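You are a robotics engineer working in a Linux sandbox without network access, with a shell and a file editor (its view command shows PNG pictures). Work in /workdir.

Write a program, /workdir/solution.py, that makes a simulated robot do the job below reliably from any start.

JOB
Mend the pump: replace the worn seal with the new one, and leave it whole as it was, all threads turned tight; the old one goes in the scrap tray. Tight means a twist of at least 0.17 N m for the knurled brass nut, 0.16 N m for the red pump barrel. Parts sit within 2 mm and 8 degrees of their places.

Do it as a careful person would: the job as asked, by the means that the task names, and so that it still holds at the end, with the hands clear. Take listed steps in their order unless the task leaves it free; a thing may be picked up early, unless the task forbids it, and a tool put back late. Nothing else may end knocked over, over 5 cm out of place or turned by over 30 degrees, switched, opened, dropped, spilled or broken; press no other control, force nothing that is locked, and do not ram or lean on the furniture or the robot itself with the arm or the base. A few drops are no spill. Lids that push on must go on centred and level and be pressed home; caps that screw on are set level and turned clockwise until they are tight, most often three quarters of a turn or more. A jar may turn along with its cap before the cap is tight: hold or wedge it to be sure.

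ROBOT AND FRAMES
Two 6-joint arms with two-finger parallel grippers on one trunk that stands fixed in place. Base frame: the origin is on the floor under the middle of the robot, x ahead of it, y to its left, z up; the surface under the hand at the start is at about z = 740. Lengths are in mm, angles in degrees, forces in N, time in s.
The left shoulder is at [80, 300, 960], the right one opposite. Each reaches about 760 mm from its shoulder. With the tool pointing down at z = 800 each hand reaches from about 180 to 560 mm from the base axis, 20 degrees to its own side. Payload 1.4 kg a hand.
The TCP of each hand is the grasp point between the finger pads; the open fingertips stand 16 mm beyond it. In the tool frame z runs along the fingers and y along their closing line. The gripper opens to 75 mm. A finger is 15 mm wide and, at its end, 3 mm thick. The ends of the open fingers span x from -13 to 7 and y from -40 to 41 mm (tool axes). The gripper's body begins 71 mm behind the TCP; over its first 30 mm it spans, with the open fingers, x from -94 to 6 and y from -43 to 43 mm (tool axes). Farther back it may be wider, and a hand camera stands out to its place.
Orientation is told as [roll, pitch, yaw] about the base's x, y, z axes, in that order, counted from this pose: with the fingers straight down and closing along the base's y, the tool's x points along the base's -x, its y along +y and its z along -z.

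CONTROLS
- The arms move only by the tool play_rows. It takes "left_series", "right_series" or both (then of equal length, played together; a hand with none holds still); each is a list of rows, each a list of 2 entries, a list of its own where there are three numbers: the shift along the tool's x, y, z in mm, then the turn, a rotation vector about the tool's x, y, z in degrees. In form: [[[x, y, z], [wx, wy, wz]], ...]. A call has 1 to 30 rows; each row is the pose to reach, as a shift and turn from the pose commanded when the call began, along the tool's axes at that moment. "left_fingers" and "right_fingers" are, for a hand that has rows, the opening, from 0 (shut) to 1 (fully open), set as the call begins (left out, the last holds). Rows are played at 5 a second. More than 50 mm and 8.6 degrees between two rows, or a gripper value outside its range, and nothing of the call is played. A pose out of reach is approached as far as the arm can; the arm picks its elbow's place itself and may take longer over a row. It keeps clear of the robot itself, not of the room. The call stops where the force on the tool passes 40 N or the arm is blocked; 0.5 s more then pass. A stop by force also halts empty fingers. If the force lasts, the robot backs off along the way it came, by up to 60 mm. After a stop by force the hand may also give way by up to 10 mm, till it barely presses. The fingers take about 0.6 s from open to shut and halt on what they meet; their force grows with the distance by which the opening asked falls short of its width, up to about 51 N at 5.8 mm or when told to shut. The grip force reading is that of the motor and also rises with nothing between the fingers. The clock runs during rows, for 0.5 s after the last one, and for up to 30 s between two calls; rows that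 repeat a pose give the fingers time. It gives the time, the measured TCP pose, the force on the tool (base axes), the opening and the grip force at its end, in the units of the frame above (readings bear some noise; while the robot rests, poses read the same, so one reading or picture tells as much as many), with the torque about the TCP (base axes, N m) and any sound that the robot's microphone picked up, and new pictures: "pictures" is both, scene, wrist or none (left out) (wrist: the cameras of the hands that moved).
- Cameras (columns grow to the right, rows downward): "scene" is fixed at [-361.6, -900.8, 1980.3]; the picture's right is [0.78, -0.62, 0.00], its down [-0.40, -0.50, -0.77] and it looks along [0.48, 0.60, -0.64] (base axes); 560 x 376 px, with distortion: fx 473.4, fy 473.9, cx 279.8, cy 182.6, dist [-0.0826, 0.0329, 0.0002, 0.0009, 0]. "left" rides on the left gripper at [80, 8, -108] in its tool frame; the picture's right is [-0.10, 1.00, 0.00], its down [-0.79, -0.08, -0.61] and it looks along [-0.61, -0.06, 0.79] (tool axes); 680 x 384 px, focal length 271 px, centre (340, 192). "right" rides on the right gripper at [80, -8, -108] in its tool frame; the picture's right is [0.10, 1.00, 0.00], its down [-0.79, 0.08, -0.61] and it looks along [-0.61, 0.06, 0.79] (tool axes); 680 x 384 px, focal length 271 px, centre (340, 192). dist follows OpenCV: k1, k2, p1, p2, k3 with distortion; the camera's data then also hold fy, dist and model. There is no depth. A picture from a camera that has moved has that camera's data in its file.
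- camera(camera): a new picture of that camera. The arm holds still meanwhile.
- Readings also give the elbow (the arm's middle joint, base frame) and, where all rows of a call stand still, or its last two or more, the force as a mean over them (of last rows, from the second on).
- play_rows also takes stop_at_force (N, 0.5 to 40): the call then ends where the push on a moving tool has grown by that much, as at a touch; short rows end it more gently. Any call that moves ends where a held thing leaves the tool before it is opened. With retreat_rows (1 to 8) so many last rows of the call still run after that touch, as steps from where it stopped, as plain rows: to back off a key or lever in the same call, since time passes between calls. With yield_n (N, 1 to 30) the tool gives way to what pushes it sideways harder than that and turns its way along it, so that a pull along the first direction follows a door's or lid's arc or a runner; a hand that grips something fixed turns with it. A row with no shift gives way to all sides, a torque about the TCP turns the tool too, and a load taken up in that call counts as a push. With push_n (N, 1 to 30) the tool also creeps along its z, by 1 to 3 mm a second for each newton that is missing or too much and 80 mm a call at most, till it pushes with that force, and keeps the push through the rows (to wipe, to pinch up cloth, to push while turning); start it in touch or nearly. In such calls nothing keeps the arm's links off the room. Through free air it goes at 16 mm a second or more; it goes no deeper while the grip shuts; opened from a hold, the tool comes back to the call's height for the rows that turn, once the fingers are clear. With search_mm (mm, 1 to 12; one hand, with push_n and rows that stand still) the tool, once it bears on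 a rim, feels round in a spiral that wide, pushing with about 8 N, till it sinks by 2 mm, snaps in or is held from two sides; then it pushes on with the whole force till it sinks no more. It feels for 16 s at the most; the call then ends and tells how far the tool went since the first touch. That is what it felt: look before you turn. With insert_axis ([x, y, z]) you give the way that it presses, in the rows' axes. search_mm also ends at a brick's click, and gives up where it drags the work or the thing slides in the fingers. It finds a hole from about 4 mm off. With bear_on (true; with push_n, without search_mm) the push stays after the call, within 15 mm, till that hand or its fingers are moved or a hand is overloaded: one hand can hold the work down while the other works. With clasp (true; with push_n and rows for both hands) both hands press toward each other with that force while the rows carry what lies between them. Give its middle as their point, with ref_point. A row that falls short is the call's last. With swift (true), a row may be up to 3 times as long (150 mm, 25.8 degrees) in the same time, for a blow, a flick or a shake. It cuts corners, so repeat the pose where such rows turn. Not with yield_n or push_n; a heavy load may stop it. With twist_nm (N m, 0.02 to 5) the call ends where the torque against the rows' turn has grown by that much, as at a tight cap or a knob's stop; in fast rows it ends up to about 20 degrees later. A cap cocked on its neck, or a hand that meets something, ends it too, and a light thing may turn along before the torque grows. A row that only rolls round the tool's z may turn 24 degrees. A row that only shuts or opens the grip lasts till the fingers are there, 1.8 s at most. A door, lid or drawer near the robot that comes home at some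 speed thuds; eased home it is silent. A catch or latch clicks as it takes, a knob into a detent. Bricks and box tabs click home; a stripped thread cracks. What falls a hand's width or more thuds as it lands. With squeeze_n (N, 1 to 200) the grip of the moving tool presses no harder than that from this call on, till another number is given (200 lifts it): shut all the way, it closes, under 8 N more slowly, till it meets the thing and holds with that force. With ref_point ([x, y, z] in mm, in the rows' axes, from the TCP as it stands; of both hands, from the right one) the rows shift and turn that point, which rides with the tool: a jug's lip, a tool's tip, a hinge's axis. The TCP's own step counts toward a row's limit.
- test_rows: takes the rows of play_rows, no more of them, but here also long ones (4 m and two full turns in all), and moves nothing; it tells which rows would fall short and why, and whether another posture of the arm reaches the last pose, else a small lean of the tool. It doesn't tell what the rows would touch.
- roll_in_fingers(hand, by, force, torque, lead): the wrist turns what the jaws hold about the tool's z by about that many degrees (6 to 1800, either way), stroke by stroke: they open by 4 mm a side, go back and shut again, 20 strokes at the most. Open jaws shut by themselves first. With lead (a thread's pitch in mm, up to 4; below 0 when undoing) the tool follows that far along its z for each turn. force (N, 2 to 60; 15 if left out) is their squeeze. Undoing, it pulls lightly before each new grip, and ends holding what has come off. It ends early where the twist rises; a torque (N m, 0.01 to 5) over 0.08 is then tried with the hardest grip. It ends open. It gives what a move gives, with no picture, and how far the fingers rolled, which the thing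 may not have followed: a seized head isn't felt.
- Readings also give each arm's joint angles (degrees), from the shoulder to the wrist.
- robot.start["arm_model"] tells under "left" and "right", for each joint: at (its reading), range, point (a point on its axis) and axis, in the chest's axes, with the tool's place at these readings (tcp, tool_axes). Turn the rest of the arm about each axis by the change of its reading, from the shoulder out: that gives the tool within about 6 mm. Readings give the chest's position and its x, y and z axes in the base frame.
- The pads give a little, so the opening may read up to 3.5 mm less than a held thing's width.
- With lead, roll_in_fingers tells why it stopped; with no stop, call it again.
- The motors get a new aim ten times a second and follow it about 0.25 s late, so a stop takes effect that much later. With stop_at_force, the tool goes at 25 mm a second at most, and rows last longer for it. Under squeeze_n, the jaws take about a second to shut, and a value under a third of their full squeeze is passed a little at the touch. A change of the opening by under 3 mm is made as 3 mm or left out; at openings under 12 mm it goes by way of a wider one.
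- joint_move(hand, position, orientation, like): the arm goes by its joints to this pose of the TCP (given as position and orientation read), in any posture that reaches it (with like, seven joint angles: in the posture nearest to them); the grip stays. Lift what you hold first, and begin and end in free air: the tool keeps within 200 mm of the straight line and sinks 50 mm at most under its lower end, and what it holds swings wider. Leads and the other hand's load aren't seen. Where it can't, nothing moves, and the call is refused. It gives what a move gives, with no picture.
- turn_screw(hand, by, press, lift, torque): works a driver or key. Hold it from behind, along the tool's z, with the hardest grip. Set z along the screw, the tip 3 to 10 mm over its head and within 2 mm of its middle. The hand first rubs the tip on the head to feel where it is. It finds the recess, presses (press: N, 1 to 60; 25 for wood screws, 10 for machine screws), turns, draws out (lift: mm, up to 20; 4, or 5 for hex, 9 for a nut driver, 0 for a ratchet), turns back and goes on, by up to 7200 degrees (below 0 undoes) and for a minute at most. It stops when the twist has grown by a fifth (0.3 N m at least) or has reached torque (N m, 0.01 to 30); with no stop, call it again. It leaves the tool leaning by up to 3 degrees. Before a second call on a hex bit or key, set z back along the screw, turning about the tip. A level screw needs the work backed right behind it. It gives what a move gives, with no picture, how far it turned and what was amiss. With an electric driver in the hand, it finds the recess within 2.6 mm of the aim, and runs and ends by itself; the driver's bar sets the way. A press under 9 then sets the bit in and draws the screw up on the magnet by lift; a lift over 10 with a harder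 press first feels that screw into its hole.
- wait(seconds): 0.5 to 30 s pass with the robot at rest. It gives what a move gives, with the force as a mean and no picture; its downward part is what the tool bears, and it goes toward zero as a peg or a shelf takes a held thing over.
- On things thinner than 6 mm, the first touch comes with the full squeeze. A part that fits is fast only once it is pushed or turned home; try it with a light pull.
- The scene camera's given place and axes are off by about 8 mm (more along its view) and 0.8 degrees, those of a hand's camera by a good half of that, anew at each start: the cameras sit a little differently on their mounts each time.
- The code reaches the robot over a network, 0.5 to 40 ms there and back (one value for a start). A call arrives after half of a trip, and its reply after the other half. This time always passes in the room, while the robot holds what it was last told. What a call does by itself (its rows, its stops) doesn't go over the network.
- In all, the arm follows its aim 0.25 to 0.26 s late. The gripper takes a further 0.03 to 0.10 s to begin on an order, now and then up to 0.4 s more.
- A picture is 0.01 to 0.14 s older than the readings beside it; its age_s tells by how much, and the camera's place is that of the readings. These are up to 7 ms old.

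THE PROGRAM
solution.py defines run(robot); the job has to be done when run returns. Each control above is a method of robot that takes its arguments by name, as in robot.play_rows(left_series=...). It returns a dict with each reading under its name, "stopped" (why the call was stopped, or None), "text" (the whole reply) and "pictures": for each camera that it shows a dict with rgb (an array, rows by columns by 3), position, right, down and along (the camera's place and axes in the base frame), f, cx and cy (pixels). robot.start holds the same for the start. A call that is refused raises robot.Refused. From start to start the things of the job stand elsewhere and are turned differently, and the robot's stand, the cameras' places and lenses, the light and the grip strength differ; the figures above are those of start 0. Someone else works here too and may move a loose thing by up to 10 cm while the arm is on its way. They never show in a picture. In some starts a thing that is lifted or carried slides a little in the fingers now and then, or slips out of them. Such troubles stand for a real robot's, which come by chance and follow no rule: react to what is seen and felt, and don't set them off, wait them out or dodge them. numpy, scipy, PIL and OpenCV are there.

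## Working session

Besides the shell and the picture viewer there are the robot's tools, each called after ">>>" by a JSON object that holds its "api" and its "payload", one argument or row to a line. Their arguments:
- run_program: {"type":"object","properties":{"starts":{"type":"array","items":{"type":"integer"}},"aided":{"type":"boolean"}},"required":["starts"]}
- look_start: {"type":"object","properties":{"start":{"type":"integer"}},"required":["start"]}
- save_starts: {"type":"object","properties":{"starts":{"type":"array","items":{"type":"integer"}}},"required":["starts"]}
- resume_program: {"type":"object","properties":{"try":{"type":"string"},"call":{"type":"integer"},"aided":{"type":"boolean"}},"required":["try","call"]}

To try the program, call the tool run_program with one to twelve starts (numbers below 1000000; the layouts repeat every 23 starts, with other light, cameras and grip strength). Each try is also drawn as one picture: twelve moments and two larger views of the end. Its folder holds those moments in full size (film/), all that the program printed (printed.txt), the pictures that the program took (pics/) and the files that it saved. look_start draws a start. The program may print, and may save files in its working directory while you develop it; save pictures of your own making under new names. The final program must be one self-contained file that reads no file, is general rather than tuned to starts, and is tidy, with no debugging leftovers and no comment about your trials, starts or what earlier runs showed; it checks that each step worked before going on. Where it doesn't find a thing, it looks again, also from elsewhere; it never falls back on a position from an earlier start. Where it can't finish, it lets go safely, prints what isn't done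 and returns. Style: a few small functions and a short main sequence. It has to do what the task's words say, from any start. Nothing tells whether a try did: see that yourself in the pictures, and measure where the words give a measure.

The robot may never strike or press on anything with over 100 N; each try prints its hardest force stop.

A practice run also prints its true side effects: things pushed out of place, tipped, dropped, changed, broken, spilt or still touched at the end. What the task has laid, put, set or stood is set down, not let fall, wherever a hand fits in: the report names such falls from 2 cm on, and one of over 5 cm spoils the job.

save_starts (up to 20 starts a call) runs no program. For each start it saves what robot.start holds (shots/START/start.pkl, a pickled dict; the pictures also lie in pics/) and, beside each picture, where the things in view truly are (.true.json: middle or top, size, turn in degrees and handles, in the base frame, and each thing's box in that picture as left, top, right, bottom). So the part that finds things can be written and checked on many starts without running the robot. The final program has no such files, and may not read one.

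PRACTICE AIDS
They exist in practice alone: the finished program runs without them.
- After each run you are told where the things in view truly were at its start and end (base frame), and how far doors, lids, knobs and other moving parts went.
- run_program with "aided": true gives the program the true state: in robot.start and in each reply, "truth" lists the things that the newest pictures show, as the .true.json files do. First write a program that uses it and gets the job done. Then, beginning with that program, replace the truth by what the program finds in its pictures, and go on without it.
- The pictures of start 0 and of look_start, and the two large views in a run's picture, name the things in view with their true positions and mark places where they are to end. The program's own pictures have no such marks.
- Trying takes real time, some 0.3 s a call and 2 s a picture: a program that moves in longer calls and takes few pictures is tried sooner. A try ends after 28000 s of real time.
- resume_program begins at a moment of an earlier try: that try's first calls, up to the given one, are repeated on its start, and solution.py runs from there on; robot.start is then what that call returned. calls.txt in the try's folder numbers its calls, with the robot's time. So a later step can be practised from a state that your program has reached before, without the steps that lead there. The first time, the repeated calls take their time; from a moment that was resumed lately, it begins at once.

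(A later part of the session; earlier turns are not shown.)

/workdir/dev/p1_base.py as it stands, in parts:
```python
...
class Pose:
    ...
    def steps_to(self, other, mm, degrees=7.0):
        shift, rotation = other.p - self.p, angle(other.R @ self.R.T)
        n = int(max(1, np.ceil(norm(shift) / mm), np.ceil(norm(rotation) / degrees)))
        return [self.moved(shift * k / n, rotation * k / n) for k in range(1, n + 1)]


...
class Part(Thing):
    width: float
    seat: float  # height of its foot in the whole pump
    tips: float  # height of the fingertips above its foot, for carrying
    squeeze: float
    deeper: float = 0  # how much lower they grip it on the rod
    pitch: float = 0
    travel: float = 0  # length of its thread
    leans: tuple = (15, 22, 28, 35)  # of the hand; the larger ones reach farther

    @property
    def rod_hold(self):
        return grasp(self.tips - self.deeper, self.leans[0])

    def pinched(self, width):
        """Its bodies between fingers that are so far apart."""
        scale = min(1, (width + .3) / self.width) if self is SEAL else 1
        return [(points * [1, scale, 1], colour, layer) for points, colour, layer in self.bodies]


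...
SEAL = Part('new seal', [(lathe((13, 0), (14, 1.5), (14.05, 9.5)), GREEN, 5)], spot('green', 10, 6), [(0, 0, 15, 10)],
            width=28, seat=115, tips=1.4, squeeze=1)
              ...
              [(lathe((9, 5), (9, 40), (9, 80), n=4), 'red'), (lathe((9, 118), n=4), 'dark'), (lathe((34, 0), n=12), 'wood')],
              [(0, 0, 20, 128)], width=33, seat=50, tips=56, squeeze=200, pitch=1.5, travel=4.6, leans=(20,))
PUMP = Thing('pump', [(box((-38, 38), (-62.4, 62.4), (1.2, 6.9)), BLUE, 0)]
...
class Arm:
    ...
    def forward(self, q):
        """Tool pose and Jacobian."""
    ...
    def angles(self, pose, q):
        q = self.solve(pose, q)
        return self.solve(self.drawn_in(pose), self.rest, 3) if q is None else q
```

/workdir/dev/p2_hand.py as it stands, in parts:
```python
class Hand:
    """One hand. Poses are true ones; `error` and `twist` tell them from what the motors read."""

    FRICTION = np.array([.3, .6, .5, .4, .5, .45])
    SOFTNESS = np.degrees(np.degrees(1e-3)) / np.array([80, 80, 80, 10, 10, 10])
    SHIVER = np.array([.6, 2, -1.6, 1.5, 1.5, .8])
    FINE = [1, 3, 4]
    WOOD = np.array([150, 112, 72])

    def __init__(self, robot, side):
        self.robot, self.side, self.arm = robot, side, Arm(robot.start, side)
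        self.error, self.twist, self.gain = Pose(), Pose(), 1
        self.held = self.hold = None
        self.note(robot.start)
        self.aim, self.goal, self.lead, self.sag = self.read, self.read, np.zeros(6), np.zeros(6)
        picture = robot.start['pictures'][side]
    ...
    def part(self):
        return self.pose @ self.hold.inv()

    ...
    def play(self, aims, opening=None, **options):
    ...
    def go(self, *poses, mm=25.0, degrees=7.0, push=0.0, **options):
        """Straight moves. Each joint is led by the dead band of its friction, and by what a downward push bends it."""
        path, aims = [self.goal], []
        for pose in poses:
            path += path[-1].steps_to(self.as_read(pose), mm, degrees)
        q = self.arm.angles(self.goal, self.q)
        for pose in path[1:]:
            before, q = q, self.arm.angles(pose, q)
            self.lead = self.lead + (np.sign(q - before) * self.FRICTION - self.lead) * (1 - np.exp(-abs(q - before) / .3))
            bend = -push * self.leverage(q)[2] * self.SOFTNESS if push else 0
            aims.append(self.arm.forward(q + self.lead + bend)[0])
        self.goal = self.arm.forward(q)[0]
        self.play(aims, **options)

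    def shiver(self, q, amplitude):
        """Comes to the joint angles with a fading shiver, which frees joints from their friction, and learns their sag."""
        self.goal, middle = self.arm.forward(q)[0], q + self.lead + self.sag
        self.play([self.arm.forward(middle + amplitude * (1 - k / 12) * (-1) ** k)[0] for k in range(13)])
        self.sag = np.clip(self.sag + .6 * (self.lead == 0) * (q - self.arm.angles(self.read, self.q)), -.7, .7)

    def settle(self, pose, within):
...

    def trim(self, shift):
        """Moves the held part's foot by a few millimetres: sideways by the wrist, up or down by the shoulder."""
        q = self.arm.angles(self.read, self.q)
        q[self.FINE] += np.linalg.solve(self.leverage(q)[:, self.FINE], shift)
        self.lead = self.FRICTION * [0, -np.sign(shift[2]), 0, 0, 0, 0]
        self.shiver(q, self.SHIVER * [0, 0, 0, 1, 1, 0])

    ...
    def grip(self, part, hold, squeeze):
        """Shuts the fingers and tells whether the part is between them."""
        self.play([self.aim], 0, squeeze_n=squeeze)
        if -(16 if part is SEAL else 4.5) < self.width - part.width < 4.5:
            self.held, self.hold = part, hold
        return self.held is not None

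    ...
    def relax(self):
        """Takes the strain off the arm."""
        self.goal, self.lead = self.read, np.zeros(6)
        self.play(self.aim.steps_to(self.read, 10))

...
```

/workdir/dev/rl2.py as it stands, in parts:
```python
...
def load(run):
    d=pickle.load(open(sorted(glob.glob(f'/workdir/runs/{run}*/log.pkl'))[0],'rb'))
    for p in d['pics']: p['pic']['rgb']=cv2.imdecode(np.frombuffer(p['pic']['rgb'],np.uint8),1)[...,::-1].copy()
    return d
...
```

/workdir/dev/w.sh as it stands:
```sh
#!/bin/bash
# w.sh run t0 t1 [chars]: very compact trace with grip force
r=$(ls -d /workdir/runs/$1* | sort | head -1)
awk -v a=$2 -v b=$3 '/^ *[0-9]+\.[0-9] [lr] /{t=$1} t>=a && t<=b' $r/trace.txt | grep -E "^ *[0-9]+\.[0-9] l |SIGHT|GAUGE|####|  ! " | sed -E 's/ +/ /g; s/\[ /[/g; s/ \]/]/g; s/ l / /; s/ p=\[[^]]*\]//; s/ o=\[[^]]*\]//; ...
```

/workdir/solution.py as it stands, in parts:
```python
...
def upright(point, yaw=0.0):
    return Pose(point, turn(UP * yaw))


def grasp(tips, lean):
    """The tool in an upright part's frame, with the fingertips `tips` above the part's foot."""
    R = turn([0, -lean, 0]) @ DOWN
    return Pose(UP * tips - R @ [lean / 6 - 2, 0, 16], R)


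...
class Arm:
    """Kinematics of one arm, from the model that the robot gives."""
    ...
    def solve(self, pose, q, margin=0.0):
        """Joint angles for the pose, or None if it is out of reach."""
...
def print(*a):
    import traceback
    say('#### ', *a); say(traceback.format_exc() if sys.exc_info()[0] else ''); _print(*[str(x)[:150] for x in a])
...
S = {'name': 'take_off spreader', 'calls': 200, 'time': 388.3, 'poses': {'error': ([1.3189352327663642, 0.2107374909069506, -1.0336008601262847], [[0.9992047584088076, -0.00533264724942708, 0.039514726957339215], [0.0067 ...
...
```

```bash
cd /workdir/dev; for s in 3 4 11 16 19 5; do r=../runs/036_start$s; t=$(grep "SNAP take_off spreader" $r/trace.txt | head -1 | awk '{print $NF}'); t1=$(grep "SNAP put_on new seal" $r/trace.txt | head -1 | awk '{print $NF}'); ./w.sh 036_start$s $t $t1 | tr '|' '\n' | grep -E " z-?[0-9]|grip" | sed -E 's/^ [0-9.]+ //' | tr '\n' '|' | cut -c1-700; echo; done; ./w.sh 036_start19 455 520 2500
```

```text
grip F-0.3 w20.8 g26|go F-4.4 w20.8 g27 z160.8|go F-2.8 w20.8 g27 z160.8|go F2.7 w20.8 g26 z31.3|go F8.3 w20.8 g27 z-2.|relax F2.1 w20.8 g26 z-1.5|grip F0.6 w27.6 g26|go F-2.4 w27.6 g26 z162.1|go F-1.8 w27.6 g26 z161.9|go F2.7 w27.6 g26 z85.3|go F-3.3 w27.6 g26 z165.4|go F2.3 w27.6 g26 z40.8|go F5.2 w27.6 g26 z14.3|relax F1.6 w27.6 g26 z14.9|

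grip F1.3 w20.9 g26|go F-2.7 w20.9 g26 z163.3|go F-1.8 w20.9 g26 z163.4|go F2.9 w20.9 g26 z31.6|go F8.8 w20.9 g26 z1.1|relax F1.2 w20.9 g26 z2.1|grip F0.4 w27.7 g26|go F-3.3 w27.5 g25 z161.5|go F-2.1 w27.5 g25 z162.5|go F-0.6 w27.5 g25 z74.7|go F-3.4 w27.5 g26 z163.8|go F2.5 w27.5 g25 z38.7|go F3.3 w27.5 g26 z8.|relax F1.2 w27.5 g26 z9.2|

grip F0.2 w26.8 g30|grip F0.9 w20.8 g31|go F-5.1 w20.8 g27 z162.8|go F-2.7 w20.8 g27 z163.|go F3.3 w20.8 g27 z32.6|go F5.6 w20.8 g27 z-0.9|relax F1.0 w20.8 g27 z-0.7|grip F0.1 w27.1 g30|go F-1.1 w27.1 g30 z158.3|go F-3.5 w27.1 g31 z159.5|go F3.6 w27.1 g30 z86.8|go F-0.3 w27.1 g29 z159.7|go F0.6 w27.1 g30 z213.3|go F0.6 w27.1 g30 z213.3|go F-2.6 w27.1 g30 z236.|go F-2.4 w27.1 g30 z236.|go F2.1 w27.1 g30 z86.4|go F-4.5 w27.1 g30 z157.3|go F1.8 w27.0 g29 z216.3|go F1.8 w27.0 g29 z214.3|go F-1.4 w27.0 g29 z230.|go F-2.9 w27.0 g29 z230.1|go F2.4 w27.0 g29 z81.9|go F-3.6 w27.0 g30 z156.6|go F2.6 w27.0 g29 z34.4|go F6.0 w27.0 g29 z6.9|relax F0.3 w27.0 g29 z7.8|

grip F-0.5 w20.9 g27|go F-4.2 w20.9 g26 z160.8|go F-3.0 w20.9 g26 z161.5|go F1.9 w20.9 g26 z31.6|go F7.9 w20.9 g26 z-2.6|relax F1.7 w20.9 g26 z-2.1|grip F-0.1 w27.6 g27|go F-3.8 w27.6 g27 z157.9|go F-2.7 w27.6 g28 z158.3|go F1.9 w27.2 g25 z85.9|go F2.7 w27.2 g25 z156.8|go F3.0 w27.2 g24 z36.2|go F6.0 w27.2 g28 z11.6|relax F2.4 w27.2 g28 z12.4|

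grip F0.6 w20.8 g26|go F-2.1 w20.8 g26 z161.3|go F-2.7 w20.8 g26 z161.6|go F4.0 w20.8 g27 z31.7|go F6.2 w20.8 g26 z-2.2|relax F0.8 w20.8 g26 z-1.7|grip F0.4 w27.6 g25|go F-1.4 w27.6 g25 z161.6|go F-2.0 w27.6 g24 z161.5|go F2.0 w27.6 g25 z83.6|go F-4.9 w27.6 g25 z159.|go F2.9 w27.6 g25 z36.1|go F5.3 w27.6 g25 z7.7|relax F0.3 w27.6 g25 z8.7|

grip F-0.8 w21.1 g27|go F-4.4 w21.1 g27 z169.4|go F-2.6 w21.1 g27 z168.6|go F2.4 w21.1 g27 z39.4|go F1.6 w21.1 g27 z-0.5|relax F-1.1 w21.1 g27 z-0.3|grip F0.2 w27.7 g27|go F-3.9 w27.7 g26 z167.3|go F-2.8 w27.7 g27 z165.5|go F1.1 w27.7 g26 z89.|go F-1.5 w27.7 g26 z168.5|go F0.0 w27.7 g26 z40.7|go F1.9 w27.7 g26 z7.8|relax F-0.5 w27.7 g26 z7.8|

 455.3 settle F0.5 w47.6 g0| 456.9 go F3.8 w47.6 g0| 459.4 pick F1.8 w25.2 g0| 460.1 grip F1.9 w25.8 g2| 461.6 go F-3.4 w25.6 g1 z49.3| 463.3 go F-2.4 w25.6 g1 z161.2| 466.0 go F0.4 w25.6 g1 z157.6| S [0.4 -0.0 150.2] T 478, 105, 894 t2| 472.6 settle F-0.5 w0.0 g26 z153.1| ! heard: thud | stopped in row 5 (left hand): the held thing left the tool|#### Setback: the new seal slipped from the fingers| 476.8 relax F-0.6 w0.0 g26| 478.0 release F-1.4 w52.2 g0| 478.7 go F-0.9 w52.2 g0| 479.4 go F-0.8 w52.2 g0| 481.2 go F-0.3 w52.2 g0| GAUGE new seal -1.0 T 434, 202, 745 t0| 489.6 go F-1.3 w52.2 g0| 493.1 go F-0.4 w75.0 g0| 493.9 go F1.4 w75.0 g0| 496.5 go F-0.6 w75.0 g0| 497.8 go F-1.1 w75.0 g0| 502.4 go F3.1 w48.0 g0| 503.6 go F3.6 w48.0 g0| 506.8 settle F-1.4 w48.0 g0| 509.9 settle F-0.3 w48.0 g0| 511.6 go F4.9 w48.0 g0| 512.7 pick F4.3 w25.6 g3| 513.4 grip F3.5 w25.6 g3| 515.0 go F-3.1 w25.2 g1 z50.3| 516.5 go F-2.7 w25.2 g1 z159.3| 519.1 go F-1.0 w25.2 g2 z164.7|
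```

```bash
cd /workdir/dev; for s in 3 4 11; do r=../runs/036_start$s; echo "== $s"; grep -E "tighten|twist|torque" $r/trace.txt | sed -E 's/ +/ /g; s/ p=.* Tz=/ T/; s/ w=.*//; s/<.* T/ T/; s/stopped in row.*torque/tq/' | cut -c1-60 | tr '\n' '|' | cut -c1-900; echo; done; cat ../runs/036_start3/printed.txt | tail -30; ls ../runs/036_start3
```

```text
== 3
 ! tq grew by the amount asked; the commanded pose is now th| 782.6 l go T0.43| 784.0 l tighten T0.35| 784.7 l go T0.43| 786.0 l tighten T0.39| 786.7 l go T0.46| 788.1 l tighten T0.42| ! tq grew by the amount asked; the commanded pose is now th|1015.5 l go T0.61|1016.8 l tighten T0.51|

== 4
 ! tq grew by the amount asked; the commanded pose is now th| 807.1 l go T0.24| 808.5 l tighten T0.25| 809.2 l go T0.37| 810.6 l tighten T0.31| 811.3 l go T0.37| 812.7 l tighten T0.35| 813.4 l go T0.45| 814.8 l tighten T0.4| ! tq grew by the amount asked; the commanded pose is now th|1010.2 l go T0.27|1011.5 l tighten T0.28|1012.3 l go T0.33|1013.6 l tighten T0.34|1014.4 l go T0.35|1015.7 l tighten T0.35|1016.5 l go T0.64|1017.8 l tighten T0.56|

== 11
 ! tq grew by the amount asked; the commanded pose is now th| 844.0 l go T0.34| 845.4 l tighten T0.23| 846.1 l go T0.43| 847.4 l tighten T0.36| ! tq grew by the amount asked; the commanded pose is now th|1044.0 l go T0.23|1045.4 l tighten T0.17|1046.1 l go T0.38|1047.4 l tighten T0.31|1048.2 l go T0.36|1049.6 l tighten T0.36|

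The pump is mended.
real 985 cpu 29 pics 207 last screw_down barrel
calls.txt
film
film.png
log.pkl
pics
printed.txt
solution.py
trace.txt
```

```bash
cd /workdir/dev; python - <<'E'
import pickle, numpy as np, sys
sys.path.insert(0,'/workdir')
np.set_printoptions(suppress=True, linewidth=200, precision=0)
import solution as S
st=pickle.load(open('/workdir/shots/5/start.pkl','rb'))
arm=S.Arm(st,'left')
for xy in ((482,62),(532,155),(477,105)):
  for yaw in (-5,-25):
    for lean in (5,8,11,15,20,25):
        q=arm.solve(S.upright((*xy,740+165),yaw)@S.grasp(1.4,lean),arm.rest,3)
        print(xy,yaw,lean,q if q is None else q[1:5], end=' | ')
    print()
E
grep -h "hold" ../runs/036_start{3,4,5,11,16,19}/trace.txt | grep -E "pic [0-9]+ fetch" | sed -E 's/ +/ /g' | cut -c1-90
```

```text
(482, 62) -5 5 None | (482, 62) -5 8 None | (482, 62) -5 11 [53. 39. 77. 94.] | (482, 62) -5 15 [47. 51. 68. 96.] | (482, 62) -5 20 [40. 63. 59. 98.] | (482, 62) -5 25 [ 35.  72.  50. 101.] | 
(482, 62) -25 5 None | (482, 62) -25 8 None | (482, 62) -25 11 [53. 40. 76. 91.] | (482, 62) -25 15 [46. 53. 66. 91.] | (482, 62) -25 20 [39. 65. 56. 92.] | (482, 62) -25 25 [34. 75. 47. 92.] | 
(532, 155) -5 5 None | (532, 155) -5 8 None | (532, 155) -5 11 [59. 29. 81. 92.] | (532, 155) -5 15 [50. 46. 69. 93.] | (532, 155) -5 20 [42. 60. 58. 94.] | (532, 155) -5 25 [36. 70. 49. 95.] | 
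(532, 155) -25 5 None | (532, 155) -25 8 None | (532, 155) -25 11 [59. 29. 81. 89.] | (532, 155) -25 15 [49. 46. 69. 88.] | (532, 155) -25 20 [42. 60. 58. 87.] | (532, 155) -25 25 [36. 71. 48. 86.] | 
(477, 105) -5 5 [53. 39. 83. 92.] | (477, 105) -5 8 [48. 49. 76. 93.] | (477, 105) -5 11 [44. 56. 70. 94.] | (477, 105) -5 15 [39. 65. 62. 95.] | (477, 105) -5 20 [34. 74. 54. 97.] | (477, 105) -5 25 [29. 82. 46. 99.] | 
(477, 105) -25 5 [54. 38. 83. 90.] | (477, 105) -25 8 [48. 48. 75. 90.] | (477, 105) -25 11 [44. 56. 69. 90.] | (477, 105) -25 15 [39. 65. 61. 90.] | (477, 105) -25 20 [33. 75. 52. 90.] | (477, 105) -25 25 [28. 84. 43. 90.] | 
 pic 59 fetch<put_on<persist hold [ 2.46 -0.4 20.2 ] [ 0. -15.32 0. ] part [476.88 155.73 
 pic 90 fetch<put_on<persist hold [ 3.27 0. 26.13] [ 0. -15.17 0. ] part [478.4 155.24 162
 pic 112 fetch<put_on<persist hold [ 2.84 -0.01 18.04] [ 0. -15.03 0. ] part [478.08 156.7
 pic 153 fetch<put_on<persist hold [18.93 0.49 67.32] [ 0. -20.06 0. ] part [475.11 157.97
 pic 62 fetch<put_on<persist hold [-0.6 -0.02 18.32] [ 0. -15.12 0. ] part [478.2 105.47 1
 pic 96 fetch<put_on<persist hold [-1.96 -0.29 29.18] [ 0. -14.78 0. ] part [476.55 104.09
 pic 122 fetch<put_on<persist hold [ 0.91 0. 17.35] [ 0. -15.25 0. ] part [476.17 104.58 1
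 pic 160 fetch<put_on<persist hold [18.6 0.04 71.63] [ -0.34 -19.08 0.06] part [477.25 104
 pic 75 fetch<put_on<persist hold [-4.98 -0.19 22.48] [ 0. -14.81 0. ] part [481.41 63.81 
 pic 160 fetch<put_on<persist hold [-0.63 -0.01 20.32] [ 0. -14.85 0. ] part [481.73 61.91
 pic 66 fetch<put_on<persist hold [ 2.19 -0.13 18.68] [ 0. -27.6 0. ] part [479.61 105.52 
 pic 96 fetch<put_on<persist hold [ 1.61 -0.1 29.27] [ 0. -15.28 0. ] part [478.48 105.73 
 pic 120 fetch<put_on<persist hold [ 2.46 -0.04 18. ] [ 0. -14.89 0. ] part [477.38 107.12
 pic 164 fetch<put_on<persist hold [15.65 -0.5 66.94] [ 0.32 -18.44 -0.05] part [477.76 10
 pic 59 fetch<put_on<persist hold [ 0.58 -0.27 21.47] [ 0. -28.32 0. ] part [480.18 105.97
 pic 106 fetch<put_on<persist hold [ 1.88 -0.47 27.19] [ 0. -16.07 -0. ] part [477.54 104.
 pic 205 fetch<put_on<persist hold [ 2.8 -0.48 25.64] [ 0. -15. 0.] part [477.08 105.24 16
 pic 316 fetch<put_on<persist hold [ 0.86 -0.5 28.4 ] [ 0. -14.93 0. ] part [478.35 104.87
 pic 426 fetch<put_on<persist hold [ 0.95 -0.49 28.02] [ -0. -21.93 0. ] part [478.65 104.
 pic 536 fetch<put_on<persist hold [ 1.34 -0.51 27.63] [ 0. -15.02 0. ] part [478.47 104.1
 pic 60 fetch<put_on<persist hold [ 6.81 -0.02 22.79] [ 0. -28.41 0. ] part [478.71 107.57
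 pic 75 fetch<put_on<persist hold [ 2.43 0.03 20.34] [ 0. -15.03 0. ] part [477.92 105.06 
```

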